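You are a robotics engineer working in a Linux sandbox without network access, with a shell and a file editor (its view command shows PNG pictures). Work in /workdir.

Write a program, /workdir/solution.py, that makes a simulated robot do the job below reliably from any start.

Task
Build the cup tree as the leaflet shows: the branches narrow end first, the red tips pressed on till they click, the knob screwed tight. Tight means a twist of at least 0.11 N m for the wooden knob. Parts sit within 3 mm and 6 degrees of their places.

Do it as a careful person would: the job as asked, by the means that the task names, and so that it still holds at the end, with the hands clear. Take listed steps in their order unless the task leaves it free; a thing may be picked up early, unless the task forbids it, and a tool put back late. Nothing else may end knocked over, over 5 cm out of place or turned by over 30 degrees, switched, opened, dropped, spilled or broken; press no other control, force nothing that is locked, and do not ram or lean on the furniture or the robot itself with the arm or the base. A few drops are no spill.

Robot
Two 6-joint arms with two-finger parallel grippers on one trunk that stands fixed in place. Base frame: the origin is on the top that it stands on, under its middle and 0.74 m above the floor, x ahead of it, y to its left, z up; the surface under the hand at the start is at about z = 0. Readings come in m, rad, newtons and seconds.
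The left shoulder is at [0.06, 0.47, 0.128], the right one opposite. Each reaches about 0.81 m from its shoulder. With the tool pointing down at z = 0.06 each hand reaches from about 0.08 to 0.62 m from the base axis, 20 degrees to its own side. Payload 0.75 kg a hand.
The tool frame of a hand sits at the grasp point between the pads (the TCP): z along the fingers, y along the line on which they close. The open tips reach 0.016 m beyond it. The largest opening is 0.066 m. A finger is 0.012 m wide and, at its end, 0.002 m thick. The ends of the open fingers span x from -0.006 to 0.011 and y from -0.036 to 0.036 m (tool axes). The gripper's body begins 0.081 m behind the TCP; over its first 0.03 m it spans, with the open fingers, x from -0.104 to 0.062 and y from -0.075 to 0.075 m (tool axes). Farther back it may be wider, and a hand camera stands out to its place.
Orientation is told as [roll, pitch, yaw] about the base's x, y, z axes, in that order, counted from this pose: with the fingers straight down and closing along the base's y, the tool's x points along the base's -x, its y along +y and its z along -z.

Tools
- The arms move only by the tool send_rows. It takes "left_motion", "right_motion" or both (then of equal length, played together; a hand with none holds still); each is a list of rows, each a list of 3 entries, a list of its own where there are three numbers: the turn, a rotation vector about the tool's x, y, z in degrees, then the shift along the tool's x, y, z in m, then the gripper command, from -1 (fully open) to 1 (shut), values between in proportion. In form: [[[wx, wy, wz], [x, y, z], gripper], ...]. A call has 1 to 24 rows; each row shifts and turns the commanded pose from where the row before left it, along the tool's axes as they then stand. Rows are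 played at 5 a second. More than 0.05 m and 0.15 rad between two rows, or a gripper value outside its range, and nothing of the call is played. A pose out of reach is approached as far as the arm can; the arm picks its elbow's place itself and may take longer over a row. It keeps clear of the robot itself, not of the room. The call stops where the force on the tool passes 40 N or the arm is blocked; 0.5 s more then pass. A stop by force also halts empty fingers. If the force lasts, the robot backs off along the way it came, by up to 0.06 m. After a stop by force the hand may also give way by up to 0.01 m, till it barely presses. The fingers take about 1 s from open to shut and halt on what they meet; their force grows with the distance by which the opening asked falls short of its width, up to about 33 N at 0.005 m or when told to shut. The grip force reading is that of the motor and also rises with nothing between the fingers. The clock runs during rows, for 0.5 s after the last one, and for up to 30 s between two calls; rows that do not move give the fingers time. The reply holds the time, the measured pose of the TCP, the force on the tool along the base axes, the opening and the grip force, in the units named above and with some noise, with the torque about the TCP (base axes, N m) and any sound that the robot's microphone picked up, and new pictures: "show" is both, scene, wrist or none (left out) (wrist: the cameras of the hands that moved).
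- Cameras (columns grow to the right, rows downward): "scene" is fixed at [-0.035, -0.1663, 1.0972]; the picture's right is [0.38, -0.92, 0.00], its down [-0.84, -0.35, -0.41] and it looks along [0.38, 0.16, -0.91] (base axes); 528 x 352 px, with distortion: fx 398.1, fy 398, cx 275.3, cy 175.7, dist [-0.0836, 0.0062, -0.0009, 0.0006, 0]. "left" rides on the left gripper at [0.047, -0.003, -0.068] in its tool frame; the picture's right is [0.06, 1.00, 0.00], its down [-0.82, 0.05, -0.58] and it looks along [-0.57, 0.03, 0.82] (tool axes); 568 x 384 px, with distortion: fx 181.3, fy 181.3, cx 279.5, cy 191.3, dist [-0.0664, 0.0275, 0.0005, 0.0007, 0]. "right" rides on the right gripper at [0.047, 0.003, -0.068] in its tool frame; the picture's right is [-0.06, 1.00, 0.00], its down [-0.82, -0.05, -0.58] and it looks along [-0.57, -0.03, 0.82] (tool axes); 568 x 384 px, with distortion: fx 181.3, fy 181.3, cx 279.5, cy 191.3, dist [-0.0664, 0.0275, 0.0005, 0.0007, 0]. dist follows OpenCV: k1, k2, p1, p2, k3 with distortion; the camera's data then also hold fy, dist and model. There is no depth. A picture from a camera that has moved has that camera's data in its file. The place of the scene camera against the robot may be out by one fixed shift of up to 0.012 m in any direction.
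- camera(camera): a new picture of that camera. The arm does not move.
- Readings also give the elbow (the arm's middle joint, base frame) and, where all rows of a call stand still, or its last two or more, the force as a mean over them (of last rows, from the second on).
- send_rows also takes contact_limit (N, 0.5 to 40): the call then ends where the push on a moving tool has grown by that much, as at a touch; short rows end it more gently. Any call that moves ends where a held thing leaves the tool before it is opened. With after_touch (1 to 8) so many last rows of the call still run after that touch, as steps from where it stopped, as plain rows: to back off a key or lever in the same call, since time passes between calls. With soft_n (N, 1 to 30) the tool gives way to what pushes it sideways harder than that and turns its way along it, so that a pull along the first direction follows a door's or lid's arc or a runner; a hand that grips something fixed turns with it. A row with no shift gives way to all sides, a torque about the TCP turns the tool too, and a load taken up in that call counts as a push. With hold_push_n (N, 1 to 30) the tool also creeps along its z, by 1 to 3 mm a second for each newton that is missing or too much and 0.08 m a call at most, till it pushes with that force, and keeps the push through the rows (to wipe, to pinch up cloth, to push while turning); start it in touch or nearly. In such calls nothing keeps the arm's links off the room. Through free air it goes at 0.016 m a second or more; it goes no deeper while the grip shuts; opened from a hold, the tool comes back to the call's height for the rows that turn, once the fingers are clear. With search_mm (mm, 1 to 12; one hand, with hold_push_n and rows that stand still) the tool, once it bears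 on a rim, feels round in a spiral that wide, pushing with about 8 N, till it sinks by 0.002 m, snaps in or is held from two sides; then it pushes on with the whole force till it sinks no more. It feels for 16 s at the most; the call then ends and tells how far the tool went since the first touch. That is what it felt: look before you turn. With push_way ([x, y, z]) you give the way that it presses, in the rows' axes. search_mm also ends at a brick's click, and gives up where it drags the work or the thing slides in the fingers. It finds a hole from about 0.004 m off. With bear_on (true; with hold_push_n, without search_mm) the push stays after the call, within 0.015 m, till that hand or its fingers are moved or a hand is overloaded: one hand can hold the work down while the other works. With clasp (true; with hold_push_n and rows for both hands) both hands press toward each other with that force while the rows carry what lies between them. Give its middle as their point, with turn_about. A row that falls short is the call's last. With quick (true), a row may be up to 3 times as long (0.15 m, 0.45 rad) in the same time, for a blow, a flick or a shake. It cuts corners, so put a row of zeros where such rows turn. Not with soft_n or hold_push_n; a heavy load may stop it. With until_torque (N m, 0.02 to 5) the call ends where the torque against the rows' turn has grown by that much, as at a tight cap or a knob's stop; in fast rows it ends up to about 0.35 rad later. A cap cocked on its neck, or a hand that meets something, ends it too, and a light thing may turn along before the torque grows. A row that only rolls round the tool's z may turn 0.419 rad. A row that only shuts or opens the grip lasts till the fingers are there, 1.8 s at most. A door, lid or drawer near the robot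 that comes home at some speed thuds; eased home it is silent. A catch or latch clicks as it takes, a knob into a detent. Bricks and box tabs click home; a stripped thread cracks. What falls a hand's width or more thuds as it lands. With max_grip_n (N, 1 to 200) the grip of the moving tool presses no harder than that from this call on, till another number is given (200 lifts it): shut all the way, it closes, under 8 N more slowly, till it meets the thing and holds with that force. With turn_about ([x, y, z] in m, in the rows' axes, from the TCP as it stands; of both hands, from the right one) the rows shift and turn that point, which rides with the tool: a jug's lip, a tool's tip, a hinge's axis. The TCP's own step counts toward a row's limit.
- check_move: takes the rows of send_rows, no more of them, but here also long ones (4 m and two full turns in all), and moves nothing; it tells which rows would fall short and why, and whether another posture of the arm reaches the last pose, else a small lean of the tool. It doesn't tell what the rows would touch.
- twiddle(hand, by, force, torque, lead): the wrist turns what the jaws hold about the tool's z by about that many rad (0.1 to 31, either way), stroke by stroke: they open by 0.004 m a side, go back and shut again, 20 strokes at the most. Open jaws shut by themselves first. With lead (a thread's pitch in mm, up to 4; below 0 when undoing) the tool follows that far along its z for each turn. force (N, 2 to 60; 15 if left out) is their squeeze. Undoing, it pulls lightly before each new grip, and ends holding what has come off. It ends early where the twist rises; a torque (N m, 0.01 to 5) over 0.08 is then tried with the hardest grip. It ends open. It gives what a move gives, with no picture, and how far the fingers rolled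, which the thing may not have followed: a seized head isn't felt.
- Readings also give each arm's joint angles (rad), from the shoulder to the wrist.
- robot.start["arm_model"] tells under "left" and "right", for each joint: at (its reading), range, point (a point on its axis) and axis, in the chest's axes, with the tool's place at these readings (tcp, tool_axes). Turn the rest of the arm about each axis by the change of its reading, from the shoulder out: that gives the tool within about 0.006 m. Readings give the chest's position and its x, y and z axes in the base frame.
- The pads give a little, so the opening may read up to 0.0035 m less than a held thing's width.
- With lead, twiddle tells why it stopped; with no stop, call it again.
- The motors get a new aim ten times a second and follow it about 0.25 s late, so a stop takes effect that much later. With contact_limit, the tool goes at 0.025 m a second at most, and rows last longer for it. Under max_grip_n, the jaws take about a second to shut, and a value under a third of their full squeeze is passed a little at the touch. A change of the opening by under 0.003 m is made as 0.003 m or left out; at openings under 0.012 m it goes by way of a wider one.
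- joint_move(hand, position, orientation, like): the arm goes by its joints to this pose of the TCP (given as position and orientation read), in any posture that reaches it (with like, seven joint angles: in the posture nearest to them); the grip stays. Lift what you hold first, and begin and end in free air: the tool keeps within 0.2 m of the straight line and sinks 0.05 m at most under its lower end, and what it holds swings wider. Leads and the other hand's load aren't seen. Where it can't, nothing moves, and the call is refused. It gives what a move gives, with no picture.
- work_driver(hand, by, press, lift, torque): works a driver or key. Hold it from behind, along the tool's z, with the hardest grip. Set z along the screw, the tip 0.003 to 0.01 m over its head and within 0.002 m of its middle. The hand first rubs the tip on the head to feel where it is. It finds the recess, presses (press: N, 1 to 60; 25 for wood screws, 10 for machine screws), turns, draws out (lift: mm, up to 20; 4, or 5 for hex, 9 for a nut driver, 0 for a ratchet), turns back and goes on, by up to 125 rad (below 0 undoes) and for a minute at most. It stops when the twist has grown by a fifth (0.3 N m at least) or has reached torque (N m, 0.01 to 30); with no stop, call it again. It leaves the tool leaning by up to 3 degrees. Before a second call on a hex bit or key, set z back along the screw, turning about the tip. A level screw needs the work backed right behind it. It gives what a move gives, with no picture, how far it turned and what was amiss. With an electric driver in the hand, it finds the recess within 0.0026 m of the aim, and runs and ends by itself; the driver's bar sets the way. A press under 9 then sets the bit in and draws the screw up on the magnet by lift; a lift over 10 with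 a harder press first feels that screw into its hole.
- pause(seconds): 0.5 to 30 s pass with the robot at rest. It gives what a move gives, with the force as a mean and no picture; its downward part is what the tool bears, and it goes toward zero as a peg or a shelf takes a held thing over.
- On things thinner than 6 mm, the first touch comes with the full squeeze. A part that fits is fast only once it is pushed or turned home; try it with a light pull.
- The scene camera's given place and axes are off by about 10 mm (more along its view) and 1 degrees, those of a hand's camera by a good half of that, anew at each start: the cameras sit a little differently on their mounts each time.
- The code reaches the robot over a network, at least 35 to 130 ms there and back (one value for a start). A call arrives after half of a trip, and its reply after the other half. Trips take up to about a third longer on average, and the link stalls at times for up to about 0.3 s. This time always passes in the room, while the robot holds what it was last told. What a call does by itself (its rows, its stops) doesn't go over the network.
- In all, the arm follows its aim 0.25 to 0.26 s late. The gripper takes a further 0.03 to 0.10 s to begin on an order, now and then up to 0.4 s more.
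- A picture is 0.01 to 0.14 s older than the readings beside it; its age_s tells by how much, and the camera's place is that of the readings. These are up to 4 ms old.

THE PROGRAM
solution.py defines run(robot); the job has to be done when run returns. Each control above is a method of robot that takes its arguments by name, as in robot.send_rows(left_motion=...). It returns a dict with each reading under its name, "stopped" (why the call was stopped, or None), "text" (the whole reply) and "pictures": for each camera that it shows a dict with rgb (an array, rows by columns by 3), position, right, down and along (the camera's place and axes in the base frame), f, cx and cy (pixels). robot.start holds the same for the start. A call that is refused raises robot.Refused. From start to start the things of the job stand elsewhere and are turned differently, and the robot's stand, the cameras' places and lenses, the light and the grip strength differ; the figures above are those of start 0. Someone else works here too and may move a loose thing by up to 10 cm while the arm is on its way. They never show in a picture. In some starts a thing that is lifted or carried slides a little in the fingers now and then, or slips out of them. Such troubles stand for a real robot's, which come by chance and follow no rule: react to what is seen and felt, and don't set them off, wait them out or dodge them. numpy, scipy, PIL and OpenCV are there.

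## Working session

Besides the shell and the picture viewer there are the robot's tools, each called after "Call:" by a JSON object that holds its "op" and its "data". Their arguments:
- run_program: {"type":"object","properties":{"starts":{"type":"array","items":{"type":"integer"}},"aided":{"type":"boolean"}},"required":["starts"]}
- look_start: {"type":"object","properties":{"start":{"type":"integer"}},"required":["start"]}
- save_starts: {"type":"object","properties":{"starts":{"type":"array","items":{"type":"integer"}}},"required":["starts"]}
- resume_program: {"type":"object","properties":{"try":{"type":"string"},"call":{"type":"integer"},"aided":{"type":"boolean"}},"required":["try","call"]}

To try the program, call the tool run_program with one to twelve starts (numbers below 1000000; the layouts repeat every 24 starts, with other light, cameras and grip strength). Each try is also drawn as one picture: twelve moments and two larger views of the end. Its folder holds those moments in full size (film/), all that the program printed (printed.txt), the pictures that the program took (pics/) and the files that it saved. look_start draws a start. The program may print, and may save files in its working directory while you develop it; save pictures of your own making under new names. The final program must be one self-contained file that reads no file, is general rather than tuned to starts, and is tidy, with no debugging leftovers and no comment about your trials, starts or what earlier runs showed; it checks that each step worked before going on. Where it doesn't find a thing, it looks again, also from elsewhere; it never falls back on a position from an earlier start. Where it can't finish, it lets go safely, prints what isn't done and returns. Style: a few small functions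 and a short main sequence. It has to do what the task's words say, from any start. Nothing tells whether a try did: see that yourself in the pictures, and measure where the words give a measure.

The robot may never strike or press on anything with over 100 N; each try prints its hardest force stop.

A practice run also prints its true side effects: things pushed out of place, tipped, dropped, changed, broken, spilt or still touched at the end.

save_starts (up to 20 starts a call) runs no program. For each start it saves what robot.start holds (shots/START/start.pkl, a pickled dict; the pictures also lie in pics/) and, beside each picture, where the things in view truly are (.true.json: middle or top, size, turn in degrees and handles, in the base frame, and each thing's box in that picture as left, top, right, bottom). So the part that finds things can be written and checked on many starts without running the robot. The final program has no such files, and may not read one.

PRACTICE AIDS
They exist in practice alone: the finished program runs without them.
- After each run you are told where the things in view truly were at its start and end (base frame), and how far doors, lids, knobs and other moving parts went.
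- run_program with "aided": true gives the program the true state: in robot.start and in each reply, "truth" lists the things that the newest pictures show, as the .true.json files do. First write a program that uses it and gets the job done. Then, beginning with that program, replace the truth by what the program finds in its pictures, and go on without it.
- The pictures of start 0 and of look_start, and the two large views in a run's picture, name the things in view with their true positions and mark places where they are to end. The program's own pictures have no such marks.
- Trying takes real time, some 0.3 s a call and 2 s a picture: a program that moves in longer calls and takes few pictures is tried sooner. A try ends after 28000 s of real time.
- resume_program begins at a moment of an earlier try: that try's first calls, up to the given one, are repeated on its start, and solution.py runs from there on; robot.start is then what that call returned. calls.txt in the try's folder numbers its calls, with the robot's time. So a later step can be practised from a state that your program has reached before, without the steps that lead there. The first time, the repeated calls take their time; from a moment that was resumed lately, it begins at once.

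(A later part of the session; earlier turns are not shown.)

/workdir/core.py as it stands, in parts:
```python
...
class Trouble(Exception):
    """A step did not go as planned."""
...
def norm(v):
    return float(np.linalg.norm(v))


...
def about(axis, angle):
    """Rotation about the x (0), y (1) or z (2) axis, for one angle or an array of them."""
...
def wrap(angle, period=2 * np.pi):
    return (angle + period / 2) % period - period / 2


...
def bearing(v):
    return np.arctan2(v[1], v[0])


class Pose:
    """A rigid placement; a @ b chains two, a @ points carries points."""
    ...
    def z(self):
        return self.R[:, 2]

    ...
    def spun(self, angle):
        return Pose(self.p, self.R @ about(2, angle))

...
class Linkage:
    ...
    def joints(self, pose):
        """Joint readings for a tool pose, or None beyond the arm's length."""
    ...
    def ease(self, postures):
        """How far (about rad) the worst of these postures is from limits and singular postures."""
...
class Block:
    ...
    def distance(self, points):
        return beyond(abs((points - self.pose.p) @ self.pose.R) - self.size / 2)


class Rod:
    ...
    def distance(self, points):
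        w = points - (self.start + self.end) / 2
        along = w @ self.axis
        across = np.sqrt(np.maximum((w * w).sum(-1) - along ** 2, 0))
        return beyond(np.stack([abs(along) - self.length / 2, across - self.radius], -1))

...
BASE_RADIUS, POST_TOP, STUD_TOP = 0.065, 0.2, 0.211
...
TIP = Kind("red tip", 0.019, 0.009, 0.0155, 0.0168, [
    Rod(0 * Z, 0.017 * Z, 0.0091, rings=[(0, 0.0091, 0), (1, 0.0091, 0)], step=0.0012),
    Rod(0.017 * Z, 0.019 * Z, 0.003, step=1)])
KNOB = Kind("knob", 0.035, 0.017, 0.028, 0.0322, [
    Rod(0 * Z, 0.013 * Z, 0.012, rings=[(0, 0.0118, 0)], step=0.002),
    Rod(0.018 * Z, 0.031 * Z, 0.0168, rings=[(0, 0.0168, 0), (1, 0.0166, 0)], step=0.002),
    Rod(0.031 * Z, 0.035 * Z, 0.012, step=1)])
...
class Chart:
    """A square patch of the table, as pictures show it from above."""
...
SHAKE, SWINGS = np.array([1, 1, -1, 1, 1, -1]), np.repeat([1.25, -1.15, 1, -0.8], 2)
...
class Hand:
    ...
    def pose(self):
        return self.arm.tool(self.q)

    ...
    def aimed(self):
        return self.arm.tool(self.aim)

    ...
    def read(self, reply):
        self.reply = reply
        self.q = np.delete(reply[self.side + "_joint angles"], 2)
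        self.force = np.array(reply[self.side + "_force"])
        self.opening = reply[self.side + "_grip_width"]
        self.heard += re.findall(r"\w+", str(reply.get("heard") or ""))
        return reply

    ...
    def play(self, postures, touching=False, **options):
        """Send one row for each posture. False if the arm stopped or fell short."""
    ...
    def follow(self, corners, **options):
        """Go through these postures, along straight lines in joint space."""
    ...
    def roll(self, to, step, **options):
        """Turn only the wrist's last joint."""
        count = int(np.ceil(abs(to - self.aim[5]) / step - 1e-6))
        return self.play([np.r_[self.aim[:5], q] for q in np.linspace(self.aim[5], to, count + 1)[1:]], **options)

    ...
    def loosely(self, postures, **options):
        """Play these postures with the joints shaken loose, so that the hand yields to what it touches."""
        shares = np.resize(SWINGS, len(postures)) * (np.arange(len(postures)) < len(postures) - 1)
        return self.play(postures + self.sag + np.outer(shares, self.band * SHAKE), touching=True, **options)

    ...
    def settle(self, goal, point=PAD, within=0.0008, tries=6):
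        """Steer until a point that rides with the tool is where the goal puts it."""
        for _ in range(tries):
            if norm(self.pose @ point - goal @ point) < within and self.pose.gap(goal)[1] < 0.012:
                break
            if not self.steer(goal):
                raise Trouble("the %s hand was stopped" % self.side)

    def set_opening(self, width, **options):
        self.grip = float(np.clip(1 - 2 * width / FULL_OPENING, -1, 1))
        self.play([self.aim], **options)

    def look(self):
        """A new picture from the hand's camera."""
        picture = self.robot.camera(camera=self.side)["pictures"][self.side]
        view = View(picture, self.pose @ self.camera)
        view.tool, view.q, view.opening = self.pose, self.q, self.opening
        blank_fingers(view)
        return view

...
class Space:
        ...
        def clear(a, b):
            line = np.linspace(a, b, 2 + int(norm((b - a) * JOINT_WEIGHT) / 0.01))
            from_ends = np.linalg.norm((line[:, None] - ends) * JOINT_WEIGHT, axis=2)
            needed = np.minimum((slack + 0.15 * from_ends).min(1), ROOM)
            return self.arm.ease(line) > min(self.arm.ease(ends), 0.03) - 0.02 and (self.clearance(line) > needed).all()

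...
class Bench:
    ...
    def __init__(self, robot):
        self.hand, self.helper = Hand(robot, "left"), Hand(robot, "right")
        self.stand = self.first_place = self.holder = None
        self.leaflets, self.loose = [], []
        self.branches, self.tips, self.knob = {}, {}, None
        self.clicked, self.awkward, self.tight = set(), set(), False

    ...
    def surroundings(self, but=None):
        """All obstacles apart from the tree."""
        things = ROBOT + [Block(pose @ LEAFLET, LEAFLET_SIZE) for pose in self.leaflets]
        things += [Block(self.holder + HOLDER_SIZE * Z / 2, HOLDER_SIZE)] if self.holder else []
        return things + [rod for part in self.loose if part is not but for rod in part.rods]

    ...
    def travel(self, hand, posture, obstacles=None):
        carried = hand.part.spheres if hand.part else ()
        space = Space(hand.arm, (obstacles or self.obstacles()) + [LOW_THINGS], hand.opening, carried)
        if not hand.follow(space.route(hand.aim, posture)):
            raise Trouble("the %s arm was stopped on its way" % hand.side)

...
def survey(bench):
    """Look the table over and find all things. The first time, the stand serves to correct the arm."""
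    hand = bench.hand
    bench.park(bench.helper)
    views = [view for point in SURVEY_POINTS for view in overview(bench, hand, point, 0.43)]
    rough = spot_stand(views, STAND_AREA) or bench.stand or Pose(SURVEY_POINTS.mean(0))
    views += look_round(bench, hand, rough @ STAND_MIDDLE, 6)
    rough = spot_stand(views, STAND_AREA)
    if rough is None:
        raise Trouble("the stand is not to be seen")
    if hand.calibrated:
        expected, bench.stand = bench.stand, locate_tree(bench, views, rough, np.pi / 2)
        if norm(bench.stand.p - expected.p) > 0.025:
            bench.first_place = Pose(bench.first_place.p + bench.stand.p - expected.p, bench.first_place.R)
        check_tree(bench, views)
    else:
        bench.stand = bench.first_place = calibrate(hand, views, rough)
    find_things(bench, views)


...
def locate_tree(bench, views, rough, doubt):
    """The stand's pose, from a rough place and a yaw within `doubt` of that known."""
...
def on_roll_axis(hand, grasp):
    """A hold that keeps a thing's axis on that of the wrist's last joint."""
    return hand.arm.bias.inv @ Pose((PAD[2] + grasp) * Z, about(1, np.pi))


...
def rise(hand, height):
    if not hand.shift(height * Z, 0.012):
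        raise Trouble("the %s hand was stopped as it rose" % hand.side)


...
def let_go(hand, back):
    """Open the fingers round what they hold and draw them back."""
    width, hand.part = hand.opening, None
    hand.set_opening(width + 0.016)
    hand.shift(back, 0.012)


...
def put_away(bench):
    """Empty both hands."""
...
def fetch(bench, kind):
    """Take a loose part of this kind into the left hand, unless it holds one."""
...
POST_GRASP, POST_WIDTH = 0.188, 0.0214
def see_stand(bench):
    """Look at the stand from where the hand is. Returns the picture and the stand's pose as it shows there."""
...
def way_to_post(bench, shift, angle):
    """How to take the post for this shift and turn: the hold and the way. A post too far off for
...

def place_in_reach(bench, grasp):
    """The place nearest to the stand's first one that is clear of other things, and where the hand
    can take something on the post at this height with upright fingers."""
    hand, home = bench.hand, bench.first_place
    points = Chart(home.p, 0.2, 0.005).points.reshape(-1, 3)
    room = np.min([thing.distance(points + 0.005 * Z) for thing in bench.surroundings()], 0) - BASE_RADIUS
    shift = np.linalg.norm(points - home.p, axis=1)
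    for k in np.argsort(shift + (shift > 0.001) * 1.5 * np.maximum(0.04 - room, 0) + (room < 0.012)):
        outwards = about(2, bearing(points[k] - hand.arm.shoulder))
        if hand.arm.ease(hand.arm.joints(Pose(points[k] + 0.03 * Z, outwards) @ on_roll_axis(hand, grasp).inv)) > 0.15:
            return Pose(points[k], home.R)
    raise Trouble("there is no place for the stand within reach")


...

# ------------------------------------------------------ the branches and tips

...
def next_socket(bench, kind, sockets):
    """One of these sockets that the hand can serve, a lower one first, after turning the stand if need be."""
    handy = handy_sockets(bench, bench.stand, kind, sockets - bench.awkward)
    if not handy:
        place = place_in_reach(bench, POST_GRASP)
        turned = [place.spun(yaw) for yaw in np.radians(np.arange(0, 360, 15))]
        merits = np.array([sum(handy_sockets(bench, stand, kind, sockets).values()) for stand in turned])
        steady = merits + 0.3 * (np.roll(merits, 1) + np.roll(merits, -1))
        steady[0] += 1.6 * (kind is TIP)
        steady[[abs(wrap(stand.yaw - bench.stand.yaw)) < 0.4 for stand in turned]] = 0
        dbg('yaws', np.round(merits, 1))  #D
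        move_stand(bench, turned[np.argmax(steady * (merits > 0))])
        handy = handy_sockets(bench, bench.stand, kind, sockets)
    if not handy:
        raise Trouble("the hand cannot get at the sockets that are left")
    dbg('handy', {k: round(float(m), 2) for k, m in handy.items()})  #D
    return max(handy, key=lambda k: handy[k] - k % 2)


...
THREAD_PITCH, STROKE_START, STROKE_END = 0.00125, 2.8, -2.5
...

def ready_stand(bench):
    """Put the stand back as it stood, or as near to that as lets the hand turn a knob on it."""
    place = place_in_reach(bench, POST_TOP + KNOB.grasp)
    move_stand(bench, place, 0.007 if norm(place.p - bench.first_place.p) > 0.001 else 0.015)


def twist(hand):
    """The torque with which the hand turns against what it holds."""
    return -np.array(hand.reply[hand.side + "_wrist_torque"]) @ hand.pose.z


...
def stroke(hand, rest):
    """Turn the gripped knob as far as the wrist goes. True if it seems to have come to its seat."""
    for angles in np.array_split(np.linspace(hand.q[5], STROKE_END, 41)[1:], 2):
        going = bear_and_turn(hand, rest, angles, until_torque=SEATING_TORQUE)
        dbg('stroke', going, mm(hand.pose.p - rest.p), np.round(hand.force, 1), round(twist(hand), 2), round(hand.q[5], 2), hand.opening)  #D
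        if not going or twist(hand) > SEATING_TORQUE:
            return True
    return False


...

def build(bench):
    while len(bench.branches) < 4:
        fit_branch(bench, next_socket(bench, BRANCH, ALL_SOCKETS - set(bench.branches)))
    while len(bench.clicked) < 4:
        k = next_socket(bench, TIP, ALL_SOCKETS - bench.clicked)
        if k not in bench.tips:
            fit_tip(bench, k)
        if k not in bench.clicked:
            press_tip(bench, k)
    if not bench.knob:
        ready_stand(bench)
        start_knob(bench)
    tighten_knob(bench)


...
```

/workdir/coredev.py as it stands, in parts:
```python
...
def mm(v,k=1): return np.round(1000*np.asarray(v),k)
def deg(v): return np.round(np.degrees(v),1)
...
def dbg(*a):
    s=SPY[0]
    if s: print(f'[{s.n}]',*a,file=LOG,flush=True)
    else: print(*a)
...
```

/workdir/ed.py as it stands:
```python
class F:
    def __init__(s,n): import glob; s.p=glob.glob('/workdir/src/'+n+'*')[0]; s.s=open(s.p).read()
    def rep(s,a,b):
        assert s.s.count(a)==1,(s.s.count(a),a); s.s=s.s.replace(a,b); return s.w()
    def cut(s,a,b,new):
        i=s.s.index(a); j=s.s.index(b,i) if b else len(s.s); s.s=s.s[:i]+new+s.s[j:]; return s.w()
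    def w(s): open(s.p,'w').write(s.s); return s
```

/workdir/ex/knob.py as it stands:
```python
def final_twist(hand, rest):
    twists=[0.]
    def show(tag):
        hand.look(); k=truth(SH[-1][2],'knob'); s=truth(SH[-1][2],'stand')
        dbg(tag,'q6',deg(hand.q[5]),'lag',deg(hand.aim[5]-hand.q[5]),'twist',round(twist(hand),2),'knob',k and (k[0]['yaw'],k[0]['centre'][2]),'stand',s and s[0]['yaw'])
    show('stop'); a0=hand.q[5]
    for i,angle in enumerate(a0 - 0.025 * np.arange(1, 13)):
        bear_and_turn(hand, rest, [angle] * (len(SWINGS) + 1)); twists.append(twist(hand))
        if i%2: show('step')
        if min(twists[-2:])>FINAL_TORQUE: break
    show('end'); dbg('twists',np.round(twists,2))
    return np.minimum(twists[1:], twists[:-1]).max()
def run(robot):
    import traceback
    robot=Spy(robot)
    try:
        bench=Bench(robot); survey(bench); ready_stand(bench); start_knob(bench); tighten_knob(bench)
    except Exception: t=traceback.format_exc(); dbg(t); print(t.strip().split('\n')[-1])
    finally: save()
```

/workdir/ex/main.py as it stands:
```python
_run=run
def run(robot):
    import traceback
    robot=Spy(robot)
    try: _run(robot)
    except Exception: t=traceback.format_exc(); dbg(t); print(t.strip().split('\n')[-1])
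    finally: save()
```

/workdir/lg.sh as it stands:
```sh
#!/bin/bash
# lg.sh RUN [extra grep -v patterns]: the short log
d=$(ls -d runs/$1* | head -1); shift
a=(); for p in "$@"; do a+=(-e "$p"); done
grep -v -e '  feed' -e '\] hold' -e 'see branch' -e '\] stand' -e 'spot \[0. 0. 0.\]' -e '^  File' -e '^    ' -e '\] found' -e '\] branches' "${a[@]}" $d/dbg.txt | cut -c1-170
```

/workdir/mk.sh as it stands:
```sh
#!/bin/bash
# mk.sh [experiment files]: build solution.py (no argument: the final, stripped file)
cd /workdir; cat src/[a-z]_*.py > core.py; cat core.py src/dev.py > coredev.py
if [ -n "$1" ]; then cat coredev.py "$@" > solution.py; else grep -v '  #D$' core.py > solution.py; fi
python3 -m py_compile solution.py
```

```bash
cd /workdir && python3 - <<'E'
from ed import F
F('i_').cut("def place_in_reach","# ------------------------------------------------------ the branches and tips",'''def ease_over(hand, point):
    """How much at ease the arm is with upright fingers over a knob on a stand at this point."""
    out = (point - hand.arm.shoulder) * [1, 1, 0]
    tool = Pose(point + 0.03 * Z, about(2, bearing(out))) @ on_roll_axis(hand, POST_TOP + KNOB.grasp).inv
    return min(hand.arm.ease(hand.arm.joints(tool)), 4 * (norm(out) - 0.2))


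def place_in_reach(bench):
    """The stand's own pose if the hand can work on it there, else the nearest one with a clear way to it."""
    here = bench.stand.p
    if ease_over(bench.hand, here) > 0.1:
        return bench.stand
    shifts = Chart((0, 0), 0.2, 0.005).points.reshape(-1, 3)
    ways = here + np.linspace(0, 1, 6)[:, None, None] * shifts + 0.005 * Z
    room = np.min([thing.distance(ways) for thing in bench.surroundings()], 0) - BASE_RADIUS
    blocked = room.min(0) < np.minimum(room[0], 0.008)
    for k in np.argsort(np.linalg.norm(shifts, axis=1) + 1.5 * np.maximum(0.04 - room[-1], 0) + blocked):
        if ease_over(bench.hand, here + shifts[k]) > 0.2:
            return bench.stand + shifts[k]
    raise Trouble("there is no place for the stand within reach")


def carry_stand(hand, shift, angle):
    """Lift the gripped stand just clear of the table, shift and turn it, and set it down again."""
    rest, start = hand.aimed, hand.pose
    while hand.pose.p[2] < start.p[2] + 0.006 and hand.aimed.p[2] < rest.p[2] + 0.04:
        rise(hand, 0.006)
    lift = hand.aimed.p[2] - rest.p[2]
    dbg('lifted', mm(hand.pose.p - start.p), mm(lift), np.round(hand.force, 1), hand.opening, 'angle', deg(angle), 'shift', mm(shift), np.round(hand.q, 2))  #D
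    hand.shift(shift, 0.006)
    hand.roll(np.clip(hand.aim[5] + angle, -2.9, 2.9), 0.15)
    hand.shift(-lift * Z, 0.004)


def move_stand(bench, goal):
    """Take the stand by its post and bring it to the goal."""
    hand = bench.hand
    for _ in range(4):
        shift, angle = goal.p - bench.stand.p, wrap(goal.yaw - bench.stand.yaw)
        if abs(angle) < 0.14 and norm(shift) < 0.01:
            return
        put_away(bench)
        hold, way = way_to_post(bench, shift, angle)
        hand.set_opening(0.044)
        bench.travel(hand, way.postures[0])
        grasp = see_stand(bench)[1] @ (POST_GRASP * Z)
        hand.settle(Pose(grasp - POST_GRASP * Z, bench.stand.R).spun(way.spin) @ hold.inv, within=0.0012)
        hand.set_opening(0)
        if abs(hand.opening - POST_WIDTH) > 0.004:
            raise Trouble("the fingers did not close on the post")
        held = hand.pose.inv @ bench.stand
        carry_stand(hand, shift, angle if way.tool.z[2] < -0.99 else 0)
        bench.stand = Pose(hand.pose @ held @ (POST_GRASP * Z), (hand.pose @ held).R).upright
        let_go(hand, 0.03 * Z)
        dbg('expect', mm(bench.stand.p), deg(bench.stand.yaw))  #D
        bench.stand = locate_tree(bench, [hand.look()], bench.stand, 0.2 + 0.4 * abs(angle))
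        bench.awkward.clear()
    raise Trouble("the stand does not go where it should")


''').rep("place = place_in_reach(bench, POST_GRASP)","place = place_in_reach(bench)").rep("        steady[0] += 1.6 * (kind is TIP)\n","").rep("""        steady[[abs(wrap(stand.yaw - bench.stand.yaw)) < 0.4 for stand in turned]] = 0
""","""        steady[[-1, 0, 1]] = 0
""")
F('j_').cut("def ready_stand","def twist","").rep("np.linspace(hand.q[5], STROKE_END, 41)[1:], 2)","np.linspace(hand.q[5], STROKE_END, 47)[1:], 2)").rep("""    hand = bench.hand
    fetch(bench, KNOB)
""","""    hand = bench.hand
    move_stand(bench, place_in_reach(bench))
    fetch(bench, KNOB)
""")
F('z_').rep("        ready_stand(bench)\n","").rep("""def build(bench):
""","""def build(bench):
    move_stand(bench, place_in_reach(bench))
""")
F('g_').rep("self.stand = self.first_place = self.holder = None","self.stand = self.holder = None").rep("""        expected, bench.stand = bench.stand, locate_tree(bench, views, rough, np.pi / 2)
        if norm(bench.stand.p - expected.p) > 0.025:
            bench.first_place = Pose(bench.first_place.p + bench.stand.p - expected.p, bench.first_place.R)
""","""        bench.stand = locate_tree(bench, views, rough, np.pi / 2)
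""").rep("bench.stand = bench.first_place = calibrate","bench.stand = calibrate")
F('e_').rep("return self.play(postures + self.sag + np.outer(shares, self.band * SHAKE), touching=True, **options)","return self.follow(postures + self.sag + np.outer(shares, self.band * SHAKE), touching=True, **options)")
s=open('ex/knob.py').read().replace("ready_stand(bench); ",""); open('ex/knob.py','w').write(s)
E
grep -n first_place src/*; ./mk.sh ex/knob.py
```

```text
src/dev.py:63:        finally: SEEN.append(dict(i=len(SH)-1,camera=(h.camera.p,h.camera.R),offsets=h.arm.offsets.copy(),bias=(h.arm.bias.p,h.arm.bias.R),part=h.part and (h.part.kind.name,h.part.pose.p,h.part.pose.R),stand=(before.p,before.R),first=(bench.first_place.p,bench.first_place.R),branches={k:(b.pose.p,b.pose.R) for k,b in bench.branches.items()}))
```

Call:
{"op": "run_program", "data": {"starts": [14], "aided": true}}

```text
start 14: the program ran to its end; ended at 37 s after 26 calls; force stops 0; side effects: none; picture: runs/038_start14/film.png
truly, at the start (base frame, m): cup tree stand middle [0.367, 0.032, 0.106], turned -83.0 degrees; steel branch middle [0.272, 0.252, 0.051], turned -92.0 degrees; steel branch middle [0.318, 0.25, 0.051], turned -92.0 degrees; steel branch middle [0.364, 0.249, 0.051], turned -92.0 degrees; steel branch middle [0.41, 0.247, 0.051], turned -92.0 degrees; red tip cap middle [0.264, 0.071, 0.01], turned 105.0 degrees; red tip cap middle [0.211, 0.078, 0.01], turned 128.0 degrees; red tip cap middle [0.124, -0.069, 0.01], turned 7.0 degrees; red tip cap middle [0.374, -0.097, 0.01], turned -66.0 degrees; wooden knob middle [0.418, 0.165, 0.018], turned -123.0 degrees; wooden branch holder middle [0.341, 0.25, 0.012], turned -2.0 degrees; leaflet middle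 [0.614, 0.226, 0.133], turned -97.0 degrees; long bright tube middle [0.291, -0.28, 0.022], turned -90.0 degrees; long bright tube middle [0.26, -0.28, 0.022], turned -90.0 degrees; long bright tube middle [0.322, -0.28, 0.022], turned -90.0 degrees; long bright tube middle [0.229, -0.28, 0.022], turned -90.0 degrees
truly, at the end (base frame, m): cup tree stand middle [0.367, 0.032, 0.106], turned -83.0 degrees; steel branch middle [0.272, 0.252, 0.051], turned -92.0 degrees; steel branch middle [0.318, 0.25, 0.051], turned -92.0 degrees; steel branch middle [0.364, 0.249, 0.051], turned -92.0 degrees; steel branch middle [0.41, 0.247, 0.051], turned -92.0 degrees; red tip cap middle [0.264, 0.071, 0.01], turned 105.0 degrees; red tip cap middle [0.211, 0.078, 0.01], turned 128.0 degrees; red tip cap middle [0.124, -0.069, 0.01], turned 7.0 degrees; red tip cap middle [0.374, -0.097, 0.01], turned -66.0 degrees; wooden knob middle [0.418, 0.165, 0.018], turned -123.0 degrees; wooden branch holder middle [0.341, 0.25, 0.012], turned -2.0 degrees; white rack base middle [0.325, -0.55, 0.02], turned -90.0 degrees; leaflet middle [0.614, 0.226, 0.133], turned -97.0 degrees; long bright tube middle [0.291, -0.28, 0.022], turned -90.0 degrees; long bright tube middle [0.322, -0.28, 0.022], turned -90.0 degrees; long bright tube middle [0.26, -0.28, 0.022], turned -90.0 degrees
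AttributeError: 'Bench' object has no attribute 'first_place'
```

```bash
cd /workdir && sed -i 's/first=(bench.first_place.p,bench.first_place.R),//' src/dev.py && python3 - <<'E'
s=open('ex/knob.py').read(); open('ex/twist.py','w').write(s[:s.index('def run(')])
E
./mk.sh ex/twist.py ex/main.py
```

```text
(no output)
```

Call:
{"op": "run_program", "data": {"starts": [14,13], "aided": true}}

```text
start 14: the program ran to its end; ended at 2093 s after 1221 calls; force stops 0; side effects: mt tip3 is still touched; picture: runs/039_start14/film.png
truly, at the start (base frame, m): cup tree stand middle [0.367, 0.032, 0.106], turned -83.0 degrees; steel branch middle [0.272, 0.252, 0.051], turned -92.0 degrees; steel branch middle [0.318, 0.25, 0.051], turned -92.0 degrees; steel branch middle [0.364, 0.249, 0.051], turned -92.0 degrees; steel branch middle [0.41, 0.247, 0.051], turned -92.0 degrees; red tip cap middle [0.264, 0.071, 0.01], turned 105.0 degrees; red tip cap middle [0.211, 0.078, 0.01], turned 128.0 degrees; red tip cap middle [0.124, -0.069, 0.01], turned 7.0 degrees; red tip cap middle [0.374, -0.097, 0.01], turned -66.0 degrees; wooden knob middle [0.418, 0.165, 0.018], turned -123.0 degrees; wooden branch holder middle [0.341, 0.25, 0.012], turned -2.0 degrees; leaflet middle [0.614, 0.226, 0.133], turned -97.0 degrees; long bright tube middle [0.291, -0.28, 0.022], turned -90.0 degrees; long bright tube middle [0.26, -0.28, 0.022], turned -90.0 degrees; long bright tube middle [0.322, -0.28, 0.022], turned -90.0 degrees; long bright tube middle [0.229, -0.28, 0.022], turned -90.0 degrees
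truly, at the end (base frame, m): cup tree stand middle [0.346, 0.09, 0.106], turned -111.0 degrees; steel branch middle [0.392, 0.072, 0.171], turned -76.0 degrees; steel branch middle [0.364, 0.136, 0.116], turned 9.0 degrees; steel branch middle [0.328, 0.043, 0.116], turned -168.0 degrees; steel branch middle [0.299, 0.108, 0.171], turned 85.0 degrees; red tip cap middle [0.375, 0.165, 0.145], turned -163.0 degrees; red tip cap middle [0.422, 0.061, 0.2], turned 111.0 degrees; red tip cap middle [0.316, 0.014, 0.145], turned -45.0 degrees; red tip cap middle [0.299, 0.474, 0.312], turned 47.0 degrees; wooden knob middle [0.418, 0.165, 0.018], turned -123.0 degrees; white rack base middle [0.325, -0.55, 0.02], turned -90.0 degrees; long bright tube middle [0.291, -0.28, 0.022], turned -90.0 degrees; long bright tube middle [0.322, -0.28, 0.022], turned -90.0 degrees; long bright tube middle [0.26, -0.28, 0.022], turned -90.0 degrees; long bright tube middle [0.229, -0.28, 0.022], turned -90.0 degrees; black side rail middle [0.38, -0.29, 0.017], turned 0.0 degrees
Trouble: the red tip is not where it was
Trouble: the red tip has turned in the fingers
Trouble: the red tip is not where it was
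Trouble: the red tip does not go on
Trouble: the red tip does not go on
Trouble: the red tip does not go on
Trouble: there is no place to put the red tip down
Trouble: there is no place to put the red tip down
Trouble: there is no place to put the red tip down
Trouble: there is no place to put the red tip down
Trouble: there is no place to put the red tip down
Not done: 1 of the red tips not pressed on, the knob not tight

start 13: the program ran to its end; ended at 1518 s after 923 calls; force stops 0; side effects: none; picture: runs/039_start13/film.png
truly, at the start (base frame, m): cup tree stand middle [0.222, -0.022, 0.106], turned 159.0 degrees; steel branch middle [0.139, 0.199, 0.051], turned -96.0 degrees; steel branch middle [0.185, 0.195, 0.051], turned -96.0 degrees; steel branch middle [0.23, 0.191, 0.051], turned -96.0 degrees; steel branch middle [0.276, 0.186, 0.051], turned -96.0 degrees; red tip cap middle [0.224, 0.098, 0.01], turned 6.0 degrees; red tip cap middle [0.398, -0.147, 0.01], turned -80.0 degrees; red tip cap middle [0.449, 0.007, 0.01], turned 152.0 degrees; red tip cap middle [0.381, 0.046, 0.01], turned 90.0 degrees; wooden knob middle [0.396, 0.144, 0.018], turned -72.0 degrees; leaflet middle [0.561, 0.249, 0.133], turned -90.0 degrees; wooden branch holder middle [0.208, 0.193, 0.012], turned -6.0 degrees; long bright tube middle [0.272, -0.28, 0.022], turned -90.0 degrees; black side rail middle [0.33, -0.29, 0.017], turned 0.0 degrees; long bright tube middle [0.241, -0.28, 0.022], turned -90.0 degrees; long bright tube middle [0.21, -0.28, 0.022], turned -90.0 degrees
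truly, at the end (base frame, m): cup tree stand middle [0.167, 0.013, 0.106], turned 9.0 degrees; steel branch middle [0.216, 0.021, 0.116], turned -48.0 degrees; steel branch middle [0.159, 0.062, 0.171], turned 43.0 degrees; steel branch middle [0.118, 0.006, 0.116], turned 133.0 degrees; steel branch middle [0.175, -0.036, 0.171], turned -137.0 degrees; red tip cap middle [0.247, 0.026, 0.145], turned 22.0 degrees; red tip cap middle [0.154, 0.093, 0.2], turned 64.0 degrees; red tip cap middle [0.179, -0.067, 0.2], turned 111.0 degrees; red tip cap middle [0.087, 0.001, 0.145], turned -48.0 degrees; wooden knob middle [0.167, 0.013, 0.218], turned 3.0 degrees; white rack base middle [0.275, -0.55, 0.02], turned -90.0 degrees; long bright tube middle [0.272, -0.28, 0.022], turned -90.0 degrees; black side rail middle [0.33, -0.29, 0.017], turned 0.0 degrees; long bright tube middle [0.241, -0.28, 0.022], turned -90.0 degrees; teal locking strip middle [0.382, -0.315, 0.007], turned 0.0 degrees; long bright tube middle [0.21, -0.28, 0.022], turned -90.0 degrees
The cup tree is built.
```

```bash
cd /workdir && ./lg.sh 039_start14 '\] crept' '  press' '\] see' '\] grip' '\] spot' | cut -c1-150 | head -150
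```

```text
[23] calibrated 11 [-0. -2. -4. 19. 18. -7.] [363.3  28.9   0. ] 97.3
[35] lifted [-1.5  2.5  8.8] 12.0 [-11.2  13.7 -17.4] 0.0216 angle 0.0 shift [-15.  60.   0.] [0.88 0.5  0.97 0.22 1.49 2.22]
[39] expect [346.5  87.6   0. ] 97.2
[40] locate 0.73 [344.7  83.2   0. ] 93.5
[40] handy {0: 2.44, 1: 2.44}
[69] peck [ -0.9   0.1 -21.2]
[72] branch 0 0.82 75 foot [ 0.   0.2 -0.4] end [ 0.2  0.8 89.6]
[72] handy {1: 2.44}
[106] peck [ -1.6  -1.9 -20.2]
[109] branch 1 0.8 75 foot [0.1 0.1 1.4] end [ 0.5  0.9 91.4]
[109] yaws [0.  0.  2.3 2.4 2.4 2.4 2.4 2.4 4.5 4.9 4.9 4.9 4.9 4.9 4.1 2.4 2.4 2.4 2.4 2.4 2.4 2.2 0.  0. ]
[116] lifted [-2.   3.4  6.9] 12.0 [ -8.1  11.2 -17.1] 0.0214 angle 150.0 shift [0. 0. 0.] [ 0.94  0.45  1.03 -0.02  1.66 -1.25]
[121] expect [343.1  81.2   0. ] -116.4
[122] locate 0.66 [342.2  84.5   0. ] -116.2
[122] handy {2: 2.44, 3: 2.44}
[152] peck [ -0.   -0.6 -21. ]
[155] branch 2 0.8 75 foot [ 0.  -0.2 -0.7] end [-0.   0.8 89.3]
[155] handy {3: 2.44}
[191] peck [ -0.7  -2.7 -19.5]
[194] branch 3 0.76 75 foot [ 0.  -0.7  0.9] end [-0.5  0.6 90.9]
[194] handy {2: 2.31, 3: 2.31}
[200] Trouble: the red tip is not where it was
[230] locate 0.7 [341.3  81.8   0. ] -115.1
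[230] tree [0.7, 0.74, 0.76, 0.77]
[230] colour [0.  0.  0.  0.  0.  0.  0.  0.  0.  0.  0.1]
[230] colour [0. 0. 0. 0. 0. 0. 0. 0.]
[230] colour [0.  0.  0.  0.  0.  0.  0.  0.  0.1]
[230] colour [0.  0.  0.  0.  0.1 0.1 0.1 0.1]
[230] colour [0.  0.  0.  0.  0.  0.  0.  0.  0.1]
[230] handy {2: 2.31, 3: 2.31}
[246] branch 2 0.82 75 foot [-0.3 -0.   0.7] end [ 3.1  0.8 90.7]
[249] branch 2 0.82 123 foot [-0.3 -0.1  1.2] end [ 3.2  0.5 91.2]
[259] peck [  1.7   0.6 -10.9]
[265] tip 2 0.81 66 [ 1.4 -1.1  0.5]
[265] colour [1.]
[267] tip 2 0.84 55 [ 1.2 -1.2  0.9]
[267] colour [1.]
[280]    NOTE send_rows ['heard: snap']
[281] CLICK 2 25
[282] tip 2 0.82 66 [ 1.3 -0.1 -1.6]
[282] colour [1.]
[282] handy {3: 2.31}
[302] branch 3 0.85 75 foot [ 0.1 -0.3 -1.1] end [ 0.3 -1.8 88.9]
[306] branch 3 0.71 130 foot [ 0.   0.  -0.3] end [ 0.6 -0.9 89.7]
[316] peck [ -0.9  -0.5 -10.3]
[322] tip 3 0.82 60 [0.2 0.5 1. ]
[322] colour [1.]
[325] tip 3 0.83 56 [0.6 0.2 1.8]
[325] colour [1.]
[333]    NOTE send_rows ['heard: snap']
[334] CLICK 3 20
[335] tip 3 0.83 63 [-0.4 -0.3 -0.4]
[335] colour [1.]
[335] yaws [0.  0.  0.  0.  2.2 2.3 2.3 2.3 2.3 2.3 4.2 4.6 4.6 4.6 4.6 4.6 2.3 2.3 2.3 2.3 2.3 2.3 2.3 0. ]
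[350] lifted [-2.   2.5  8. ] 24.0 [-10.9  14.9 -17.7] 0.0214 angle -180.0 shift [0. 0. 0.] [ 0.94  0.45  1.03 -0.02  1.68  1.55]
[355] expect [341.1  83.5   0. ] 64.0
[356] locate 0.64 [339.   87.6   0. ] 67.6
[356] handy {0: 2.31, 1: 2.31}
[356] bring left 35.0
[403] branch 0 0.8 75 foot [ 0.   0.  -2.5] end [ 0.5 -0.4 87.5]
[407] branch 0 0.73 125 foot [ 0.   0.  -1.4] end [ 1.2 -0.6 88.5]
[420] peck [  0.1  -1.6 -10.9]
[426] tip 0 0.83 62 [ 1.2 -2.  -0.9]
[426] colour [1.]
[429] tip 0 0.84 56 [ 1.4 -1.6 -0.1]
[429] colour [1.]
[439]    NOTE send_rows ['heard: snap']
[440] CLICK 0 30
[441] tip 0 0.83 64 [ 1.6 -1.4 -1.5]
[441] colour [1.]
[441] handy {1: 2.31}
[441] bring right 20.0
[460] calibrated 9 [  0.   7.  -4. -15.  -0. -38.] [347.4  88.9   0. ] 69.3
[460] helper -1.1 [  40.8 -463.2  128. ]
[507] branch 1 0.8 75 foot [-0.2 -0.3 -1. ] end [ 1.3  0.8 89. ]
[509] branch 1 0.76 115 foot [-0.4 -0.5 -0.6] end [ 1.4  0.6 89.4]
[522] peck [  0.8  -1.3 -12.7]
[524] Trouble: the red tip has turned in the fingers
[549] locate 0.7 [339.2  88.1   0. ] 67.9
[549] tree [0.57, 0.77, 0.57, 0.61]
[549] colour [1. 1. 1. 1. 1. 1. 1. 1.]
[549] colour [0.  0.  0.  0.  0.  0.1 0.1 0.2]
[549] colour [1. 1. 1. 1. 1. 1. 1. 1.]
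[549] colour [1. 1. 1. 1. 1.]
[549] colour [0. 0. 0. 0. 0.]
[549] handy {1: 2.31}
[571] Trouble: the red tip is not where it was
[601] locate 0.65 [339.6  87.7   0. ] 68.2
[601] tree [0.54, 0.74, 0.56, 0.64]
[601] colour [1. 1. 1. 1. 1. 1. 1. 1.]
[601] colour [0.  0.  0.  0.  0.  0.1 0.1 0.1]
[601] colour [0.8 0.9 1.  1.  1.  1.  1.  1.  1.  1. ]
[601] colour [1. 1. 1. 1. 1. 1.]
[601] colour [0.  0.  0.  0.  0.  0.  0.  0.  0.  0.8]
[601] handy {1: 2.31}
[619] branch 1 0.86 75 foot [ 0.1 -0.  -0.1] end [ 1.6 -0.1 89.9]
[621] branch 1 0.85 126 foot [ 0.2 -0.1  0.9] end [ 2.  -0.6 90.9]
[631] peck [ 1.6 -2.7 -0.6]
[640] peck [ 1.  -2.5 -0.1]
[649] peck [ 0.6 -2.6  0.1]
[651] branch 1 0.84 169 foot [ 0.2 -0.   1. ] end [ 2.1 -0.7 91. ]
[653] branch 1 0.81 227 foot [0.2 0.  1. ] end [ 2.2 -1.  91. ]
[664] peck [ 1.  -2.2  0.3]
[673] peck [ 1.6 -1.3 -0.2]
[684] peck [ 1.4 -1.   0.4]
[686] branch 1 0.76 274 foot [ 0.2 -0.1  1.5] end [ 2.5 -1.3 91.5]
[688] branch 1 0.76 324 foot [ 0.3 -0.3  1.9] end [ 2.7 -1.5 91.9]
[697] peck [ 1.9 -3.2 -0.8]
[709] peck [ 1.4 -3.2 -1. ]
[720] peck [ 1.1 -1.3 -0.9]
[722] branch 1 0.77 373 foot [ 0.3 -0.3  1.8] end [ 2.6 -1.5 91.8]
[724] branch 1 0.77 426 foot [ 0.4 -0.3  1.6] end [ 2.4 -1.3 91.6]
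[733] peck [ 0.7 -4.2 -0.7]
[742] peck [ 1.9 -2.3 -1.1]
[756] peck [ 1.4 -2.3 -0.6]
[758] Trouble: the red tip does not go on
[783] locate 0.65 [339.9  87.7   0. ] 68.5
[783] tree [0.59, 0.75, 0.56, 0.61]
[783] colour [1. 1. 1. 1. 1. 1. 1. 1.]
[783] colour [0.  0.  0.  0.  0.  0.  0.1]
[783] colour [1. 1. 1. 1. 1. 1. 1. 1. 1.]
[783] colour [1. 1. 1. 1. 1.]
[783] colour [0.  0.  0.  0.  0.7]
[783] handy {1: 2.31}
[812] branch 1 0.86 75 foot [ 0.1  0.2 -0.9] end [ 1.   0.2 89.1]
[814] branch 1 0.72 131 foot [-0.2 -0.3 -3. ] end [-0.7  0.1 87. ]
[822] peck [-1.3 -0.9  4.3]
[828] peck [ 1.3 -1.5  4.6]
[837] peck [ 0.3 -1.6  4.3]
[839] branch 1 0.69 180 foot [-0.2 -0.6 -2.1] end [-0.6 -0.5 87.9]
[842] branch 1 0.63 234 foot [-0.3 -0.3 -2.9] end [-1.3  0.6 87. ]
[850] peck [ 1.2 -1.2  4.8]
[861] peck [-0.4  0.1  4.7]
[872] peck [ 0.4 -2.2  4.8]
[874] branch 1 0.65 283 foot [-0.   0.1 -0.6] end [ 0.4  0.4 89.4]
[876] branch 1 0.68 339 foot [ 0.1  0.2 -0.7] end [ 0.2  0.4 89.3]
[884] peck [ 0.5 -0.7  2.8]
[893] peck [ 1.3 -2.3  2.5]
[900] peck [ 1.1 -2.4  2.7]
[902] branch 1 0.68 393 foot [-0.  -0.  -2.2] end [-1.   0.5 87.8]
[904] branch 1 0.68 443 foot [ 0.1  0.1 -1.6] end [-0.6  0.5 88.4]
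[914] peck [ 1.1 -2.9  3. ]
[924] peck [ 0.6 -2.7  3.1]
[934] peck [ 0.9 -2.   2.7]
[936] Trouble: the red tip does not go on
[962] locate 0.65 [341.2  86.7   0. ] 68.8
[962] tree [0.57, 0.77, 0.59, 0.57]
[962] colour [1. 1. 1. 1. 1. 1. 1. 1.]
[962] colour [0.  0.  0.  0.  0.  0.  0.  0.1]
[962] colour [1. 1. 1. 1. 1. 1. 1. 1. 1. 1.]
```

```bash
cd /workdir && grep -e stroke -e ' stop ' -e ' step ' -e ' end ' -e twists -e lifted -e Trouble -e peck -e CLICK runs/039_start13/dbg.txt | cut -c1-150
```

```text
[32] lifted [-1.   2.9 10.6] 12.0 [ -7.5  22.6 -19.2] 0.0215 angle 0.0 shift [-60.  25.   0.] [ 1.23  0.63  0.7   0.04  1.86 -0.02]
[48] lifted [-1.2  3.9  9.2] 12.0 [ -5.2  17.9 -17.6] 0.0215 angle -2.4 shift [-25.   11.1   0. ] [ 1.28  0.49  0.95  0.05  1.75 -0.1 ]
[88] peck [ -2.4   5.2 -21. ]
[91] branch 3 0.75 71 foot [0.1 0.2 0. ] end [-0.4  0.5 90. ]
[101] lifted [-2.1 -0.9  7.1] 18.0 [ -4.6  19.5 -17.4] 0.0215 angle -120.0 shift [0. 0. 0.] [1.32 0.47 0.99 0.04 1.74 1.05]
[141] peck [ -1.8   1.  -22.2]
[144] branch 0 0.71 75 foot [ 0.2  0.2 -0.6] end [-1.4  1.6 89.4]
[176] peck [ -1.2  -4.4 -21.4]
[179] branch 1 0.76 71 foot [0.1 0.1 0.5] end [-1.7  0.2 90.5]
[188] lifted [-0.7  2.7 11. ] 12.0 [ -4.8  18.8 -17.1] 0.0215 angle -180.0 shift [0. 0. 0.] [1.31 0.44 1.03 0.04 1.72 1.61]
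[231] peck [ -2.6   0.8 -22.4]
[234] branch 2 0.73 75 foot [ 0.2  0.1 -0.7] end [-2.1  0.9 89.3]
[250] branch 2 0.75 75 foot [ 0.1 -0.1 -2.2] end [ 0.   0.5 87.8]
[252] branch 2 0.76 129 foot [ 0.1 -0.1  0.2] end [ 1.   0.1 90.2]
[264] peck [ -0.8  -1.1 -12.5]
[285] CLICK 2 25
[302] branch 3 0.8 75 foot [ 0.2 -0.5 -1.3] end [-0.9 -0.2 88.7]
[305] branch 3 0.64 123 foot [ 0.   0.1 -2.5] end [-1.9  0.1 87.5]
[319] peck [ 2.5 -5.9 -9.4]
[337] CLICK 3 30
[349] lifted [0.5 1.1 8.6] 18.0 [ -5.7  18.6 -17.7] 0.0215 angle 165.0 shift [0. 0. 0.] [ 1.31  0.45  1.02  0.04  1.73 -1.5 ]
[403] branch 0 0.8 75 foot [ 0.   0.1 -1.5] end [-0.   0.5 88.5]
[406] branch 0 0.79 131 foot [0.  0.2 0.2] end [ 0.7 -0.1 90.2]
[419] peck [ -1.    1.3 -12. ]
[440] CLICK 0 40
[517] branch 1 0.79 75 foot [ 0.2 -0.1 -1.6] end [-0.7  0.  88.4]
[520] branch 1 0.75 132 foot [ 0.2 -0.  -0.4] end [-0.2  0.2 89.6]
[534] peck [  2.3  -0.4 -10.8]
[553] CLICK 1 25
[586] peck [ 0.4  0.8 -2.8]
[587] stroke False [ 1.1 -0.6  0.5] [-3.  12.6 -8.8] -0.04 1.58 0.0319
[604] stroke True [-1.  -6.3  1.9] [  3.  -10.3  11.2] 0.08 0.16 0.0319
[605] stroke True [-3.5 -0.   1.2] [  2.6 -10.3  13.8] 0.02 -2.49 0.0319
[611] stroke False [3.2 0.5 2. ] [-2.8 10.5 -2.4] 0.01 2.16 0.0319
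[612] stop q6 123.7 lag 0.0 twist 0.01 knob (6.0, 0.224) stand 24.0
[615] step q6 121.3 lag -0.5 twist 0.03 knob (4.0, 0.224) stand 24.0
[618] step q6 118.5 lag -0.5 twist 0.04 knob (1.0, 0.224) stand 24.0
[621] step q6 115.6 lag -0.5 twist 0.0 knob (-2.0, 0.224) stand 24.0
[624] step q6 112.7 lag -0.5 twist 0.01 knob (-5.0, 0.224) stand 24.0
[627] step q6 109.7 lag -0.3 twist -0.04 knob (-8.0, 0.224) stand 24.0
[630] step q6 107.0 lag -0.5 twist 0.0 knob (-11.0, 0.224) stand 24.0
[631] end q6 107.0 lag -0.5 twist 0.0 knob (-11.0, 0.224) stand 24.0
[631] twists [ 0.    0.01  0.03  0.05  0.04 -0.03  0.   -0.01  0.01  0.   -0.04 -0.02  0.  ]
[637] stroke False [ 0.6 -2.3 -1.3] [-4.7 12.7 -3.9] -0.01 2.08 0.0322
[638] stop q6 119.3 lag 0.0 twist -0.01 knob (-52.0, 0.224) stand 24.0
[641] step q6 116.8 lag -0.4 twist 0.01 knob (-55.0, 0.224) stand 24.0
[644] step q6 113.7 lag -0.1 twist 0.01 knob (-58.0, 0.224) stand 24.0
[647] step q6 111.2 lag -0.5 twist 0.04 knob (-60.0, 0.224) stand 24.0
[650] step q6 108.1 lag -0.3 twist 0.02 knob (-63.0, 0.224) stand 24.0
[653] step q6 105.4 lag -0.5 twist -0.01 knob (-66.0, 0.224) stand 24.0
[656] step q6 102.7 lag -0.6 twist 0.04 knob (-69.0, 0.224) stand 24.0
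[657] end q6 102.7 lag -0.6 twist 0.04 knob (-69.0, 0.224) stand 24.0
[657] twists [ 0.    0.02  0.01  0.06  0.01  0.01  0.04 -0.07  0.02  0.03 -0.01  0.04  0.04]
[669] stroke False [ 1.  -2.9 -0.3] [-4.3 13.1 -4. ] -0.02 1.67 0.0322
[670] stop q6 95.7 lag 0.0 twist -0.02 knob (-133.0, 0.223) stand 24.0
[673] step q6 93.2 lag -0.4 twist 0.03 knob (-135.0, 0.223) stand 24.0
[676] step q6 90.2 lag -0.2 twist 0.0 knob (-138.0, 0.223) stand 24.0
[679] step q6 87.3 lag -0.2 twist 0.03 knob (-141.0, 0.224) stand 24.0
[682] step q6 84.5 lag -0.3 twist 0.03 knob (-144.0, 0.223) stand 24.0
[685] step q6 81.5 lag -0.1 twist 0.06 knob (-147.0, 0.223) stand 24.0
[688] step q6 78.6 lag -0.1 twist 0.01 knob (-150.0, 0.223) stand 24.0
[689] end q6 78.6 lag -0.1 twist 0.01 knob (-150.0, 0.223) stand 24.0
[689] twists [0.   0.02 0.03 0.02 0.   0.01 0.03 0.03 0.03 0.01 0.06 0.02 0.01]
[695] stroke True [-1.6 -5.2 -4.3] [  3.  -17.4  15. ] 0.04 0.15 0.0325
[696] stroke True [-4.1  0.4 -4.9] [-1.  -2.3  6.9] 0.06 -2.49 0.0325
[702] stroke False [-1.1 -2.4  1.9] [-1.9  7.1  0. ] 0.01 1.27 0.0325
[703] stop q6 73.0 lag 0.0 twist 0.01 knob (180.0, 0.222) stand 23.0
[706] step q6 70.7 lag -0.6 twist 0.06 knob (178.0, 0.222) stand 23.0
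[709] step q6 67.5 lag -0.2 twist -0.04 knob (174.0, 0.222) stand 23.0
[712] step q6 64.8 lag -0.4 twist 0.05 knob (172.0, 0.222) stand 23.0
[715] step q6 61.8 lag -0.3 twist -0.01 knob (169.0, 0.222) stand 23.0
[718] step q6 58.9 lag -0.2 twist 0.03 knob (166.0, 0.222) stand 22.0
[721] step q6 56.2 lag -0.4 twist 0.04 knob (163.0, 0.222) stand 22.0
[722] end q6 56.2 lag -0.4 twist 0.04 knob (163.0, 0.222) stand 22.0
[722] twists [ 0.    0.06  0.06 -0.03 -0.04  0.07  0.05  0.06 -0.01  0.02  0.03 -0.02  0.04]
[738] stroke False [ 1.2 -2.   0.2] [-3.9  9.7 -2.5] -0.03 1.91 0.0322
[739] stop q6 109.2 lag 0.0 twist -0.03 knob (113.0, 0.222) stand 22.0
[742] step q6 107.0 lag -0.7 twist -0.01 knob (110.0, 0.222) stand 22.0
[745] step q6 103.7 lag -0.2 twist 0.02 knob (107.0, 0.222) stand 22.0
[748] step q6 101.0 lag -0.4 twist 0.07 knob (104.0, 0.222) stand 22.0
[751] step q6 98.3 lag -0.6 twist 0.0 knob (102.0, 0.222) stand 22.0
[754] step q6 95.3 lag -0.4 twist 0.06 knob (99.0, 0.222) stand 22.0
[757] step q6 92.5 lag -0.5 twist 0.01 knob (96.0, 0.222) stand 22.0
[758] end q6 92.5 lag -0.5 twist 0.01 knob (96.0, 0.222) stand 22.0
[758] twists [ 0.    0.   -0.01  0.06  0.02 -0.    0.07  0.05  0.    0.04  0.06  0.04  0.01]
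[764] stroke False [ 1.1 -0.9 -1.5] [-3.  10.2 -2.5] 0.03 2.1 0.0322
[765] stop q6 120.1 lag 0.0 twist 0.03 knob (56.0, 0.222) stand 22.0
[768] step q6 117.7 lag -0.5 twist -0.02 knob (53.0, 0.221) stand 22.0
[771] step q6 114.9 lag -0.5 twist 0.01 knob (51.0, 0.221) stand 22.0
[774] step q6 112.1 lag -0.6 twist 0.01 knob (48.0, 0.221) stand 22.0
[777] step q6 109.0 lag -0.3 twist 0.02 knob (45.0, 0.221) stand 22.0
[780] step q6 106.3 lag -0.5 twist -0.0 knob (42.0, 0.221) stand 22.0
[783] step q6 103.3 lag -0.4 twist 0.06 knob (39.0, 0.221) stand 22.0
[784] end q6 103.3 lag -0.4 twist 0.06 knob (39.0, 0.221) stand 22.0
[784] twists [ 0.   -0.02 -0.02  0.    0.01  0.02  0.01  0.02  0.02  0.02 -0.   -0.03  0.06]
[790] stroke True [-1.3 -6.2 -3.5] [  3.1 -15.5  13.9] 0.0 0.16 0.0322
[791] stroke True [-4.5 -0.5 -3.5] [-4.   5.6  2.2] 0.03 -2.49 0.0322
[803] stroke True [-2.3 -6.2 -0.1] [  3.7 -12.3  11.3] 0.05 0.16 0.0322
[804] stroke True [-4.6 -0.5 -0.6] [ 0.7 -6.7  7.4] -0.0 -2.49 0.0322
[810] stroke False [ 0.3 -0.7 -0.8] [ 2.6 -8.6  7.1] -0.02 2.22 0.0322
[811] stop q6 127.1 lag 0.0 twist -0.02 knob (119.0, 0.219) stand 19.0
[814] step q6 124.8 lag -0.6 twist 0.05 knob (117.0, 0.219) stand 19.0
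[817] step q6 122.0 lag -0.6 twist 0.03 knob (114.0, 0.219) stand 19.0
[820] step q6 119.2 lag -0.7 twist 0.03 knob (112.0, 0.219) stand 19.0
[823] step q6 116.3 lag -0.7 twist -0.01 knob (109.0, 0.219) stand 19.0
[826] step q6 113.0 lag -0.2 twist -0.02 knob (106.0, 0.219) stand 19.0
[829] step q6 110.3 lag -0.4 twist 0.04 knob (103.0, 0.219) stand 19.0
[830] end q6 110.3 lag -0.4 twist 0.04 knob (103.0, 0.219) stand 19.0
[830] twists [ 0.    0.    0.05 -0.01  0.03  0.01  0.03  0.01 -0.01  0.03 -0.02 -0.03  0.04]
[836] stroke False [ 0.7 -2.8 -0. ] [-1.4  7.9  0.5] -0.03 1.71 0.0325
[837] stop q6 97.8 lag 0.0 twist -0.03 knob (41.0, 0.219) stand 19.0
[840] step q6 95.3 lag -0.3 twist 0.01 knob (38.0, 0.219) stand 19.0
[843] step q6 92.8 lag -0.7 twist -0.02 knob (36.0, 0.219) stand 19.0
[846] step q6 89.8 lag -0.6 twist 0.04 knob (33.0, 0.219) stand 19.0
[849] step q6 86.7 lag -0.3 twist -0.01 knob (30.0, 0.219) stand 19.0
[852] step q6 84.0 lag -0.5 twist 0.01 knob (27.0, 0.219) stand 19.0
[855] step q6 81.1 lag -0.5 twist 0.02 knob (24.0, 0.219) stand 19.0
[856] end q6 81.1 lag -0.5 twist 0.02 knob (24.0, 0.219) stand 19.0
[856] twists [ 0.    0.    0.01  0.04 -0.02  0.04  0.04  0.   -0.01  0.08  0.01  0.01  0.02]
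[870] stroke True [-0.6 -6.4  1.1] [ 1.4 -5.5  8.3] 0.06 0.16 0.0322
[871] stroke True [-4.4  0.1  0.6] [-0.9  4.2  5.9] 0.06 -2.5 0.0322
[877] stroke False [ 0.8 -1.8 -1.1] [-0.4  5.2 -0.2] -0.22 1.69 0.0322
[878] stop q6 97.0 lag 0.0 twist -0.22 knob (17.0, 0.218) stand 17.0
[881] step q6 96.8 lag -2.6 twist 0.15 knob (16.0, 0.218) stand 17.0
[884] step q6 94.1 lag -2.8 twist 0.17 knob (14.0, 0.218) stand 17.0
[887] step q6 91.8 lag -3.4 twist 0.35 knob (11.0, 0.218) stand 17.0
[890] step q6 89.2 lag -3.7 twist 0.32 knob (9.0, 0.218) stand 15.0
[893] step q6 86.0 lag -3.3 twist 0.26 knob (6.0, 0.218) stand 12.0
[896] step q6 82.2 lag -2.4 twist 0.11 knob (3.0, 0.218) stand 8.0
[897] end q6 82.2 lag -2.4 twist 0.11 knob (2.0, 0.218) stand 8.0
[897] twists [0.   0.04 0.15 0.15 0.17 0.18 0.35 0.13 0.32 0.26 0.26 0.15 0.11]
```

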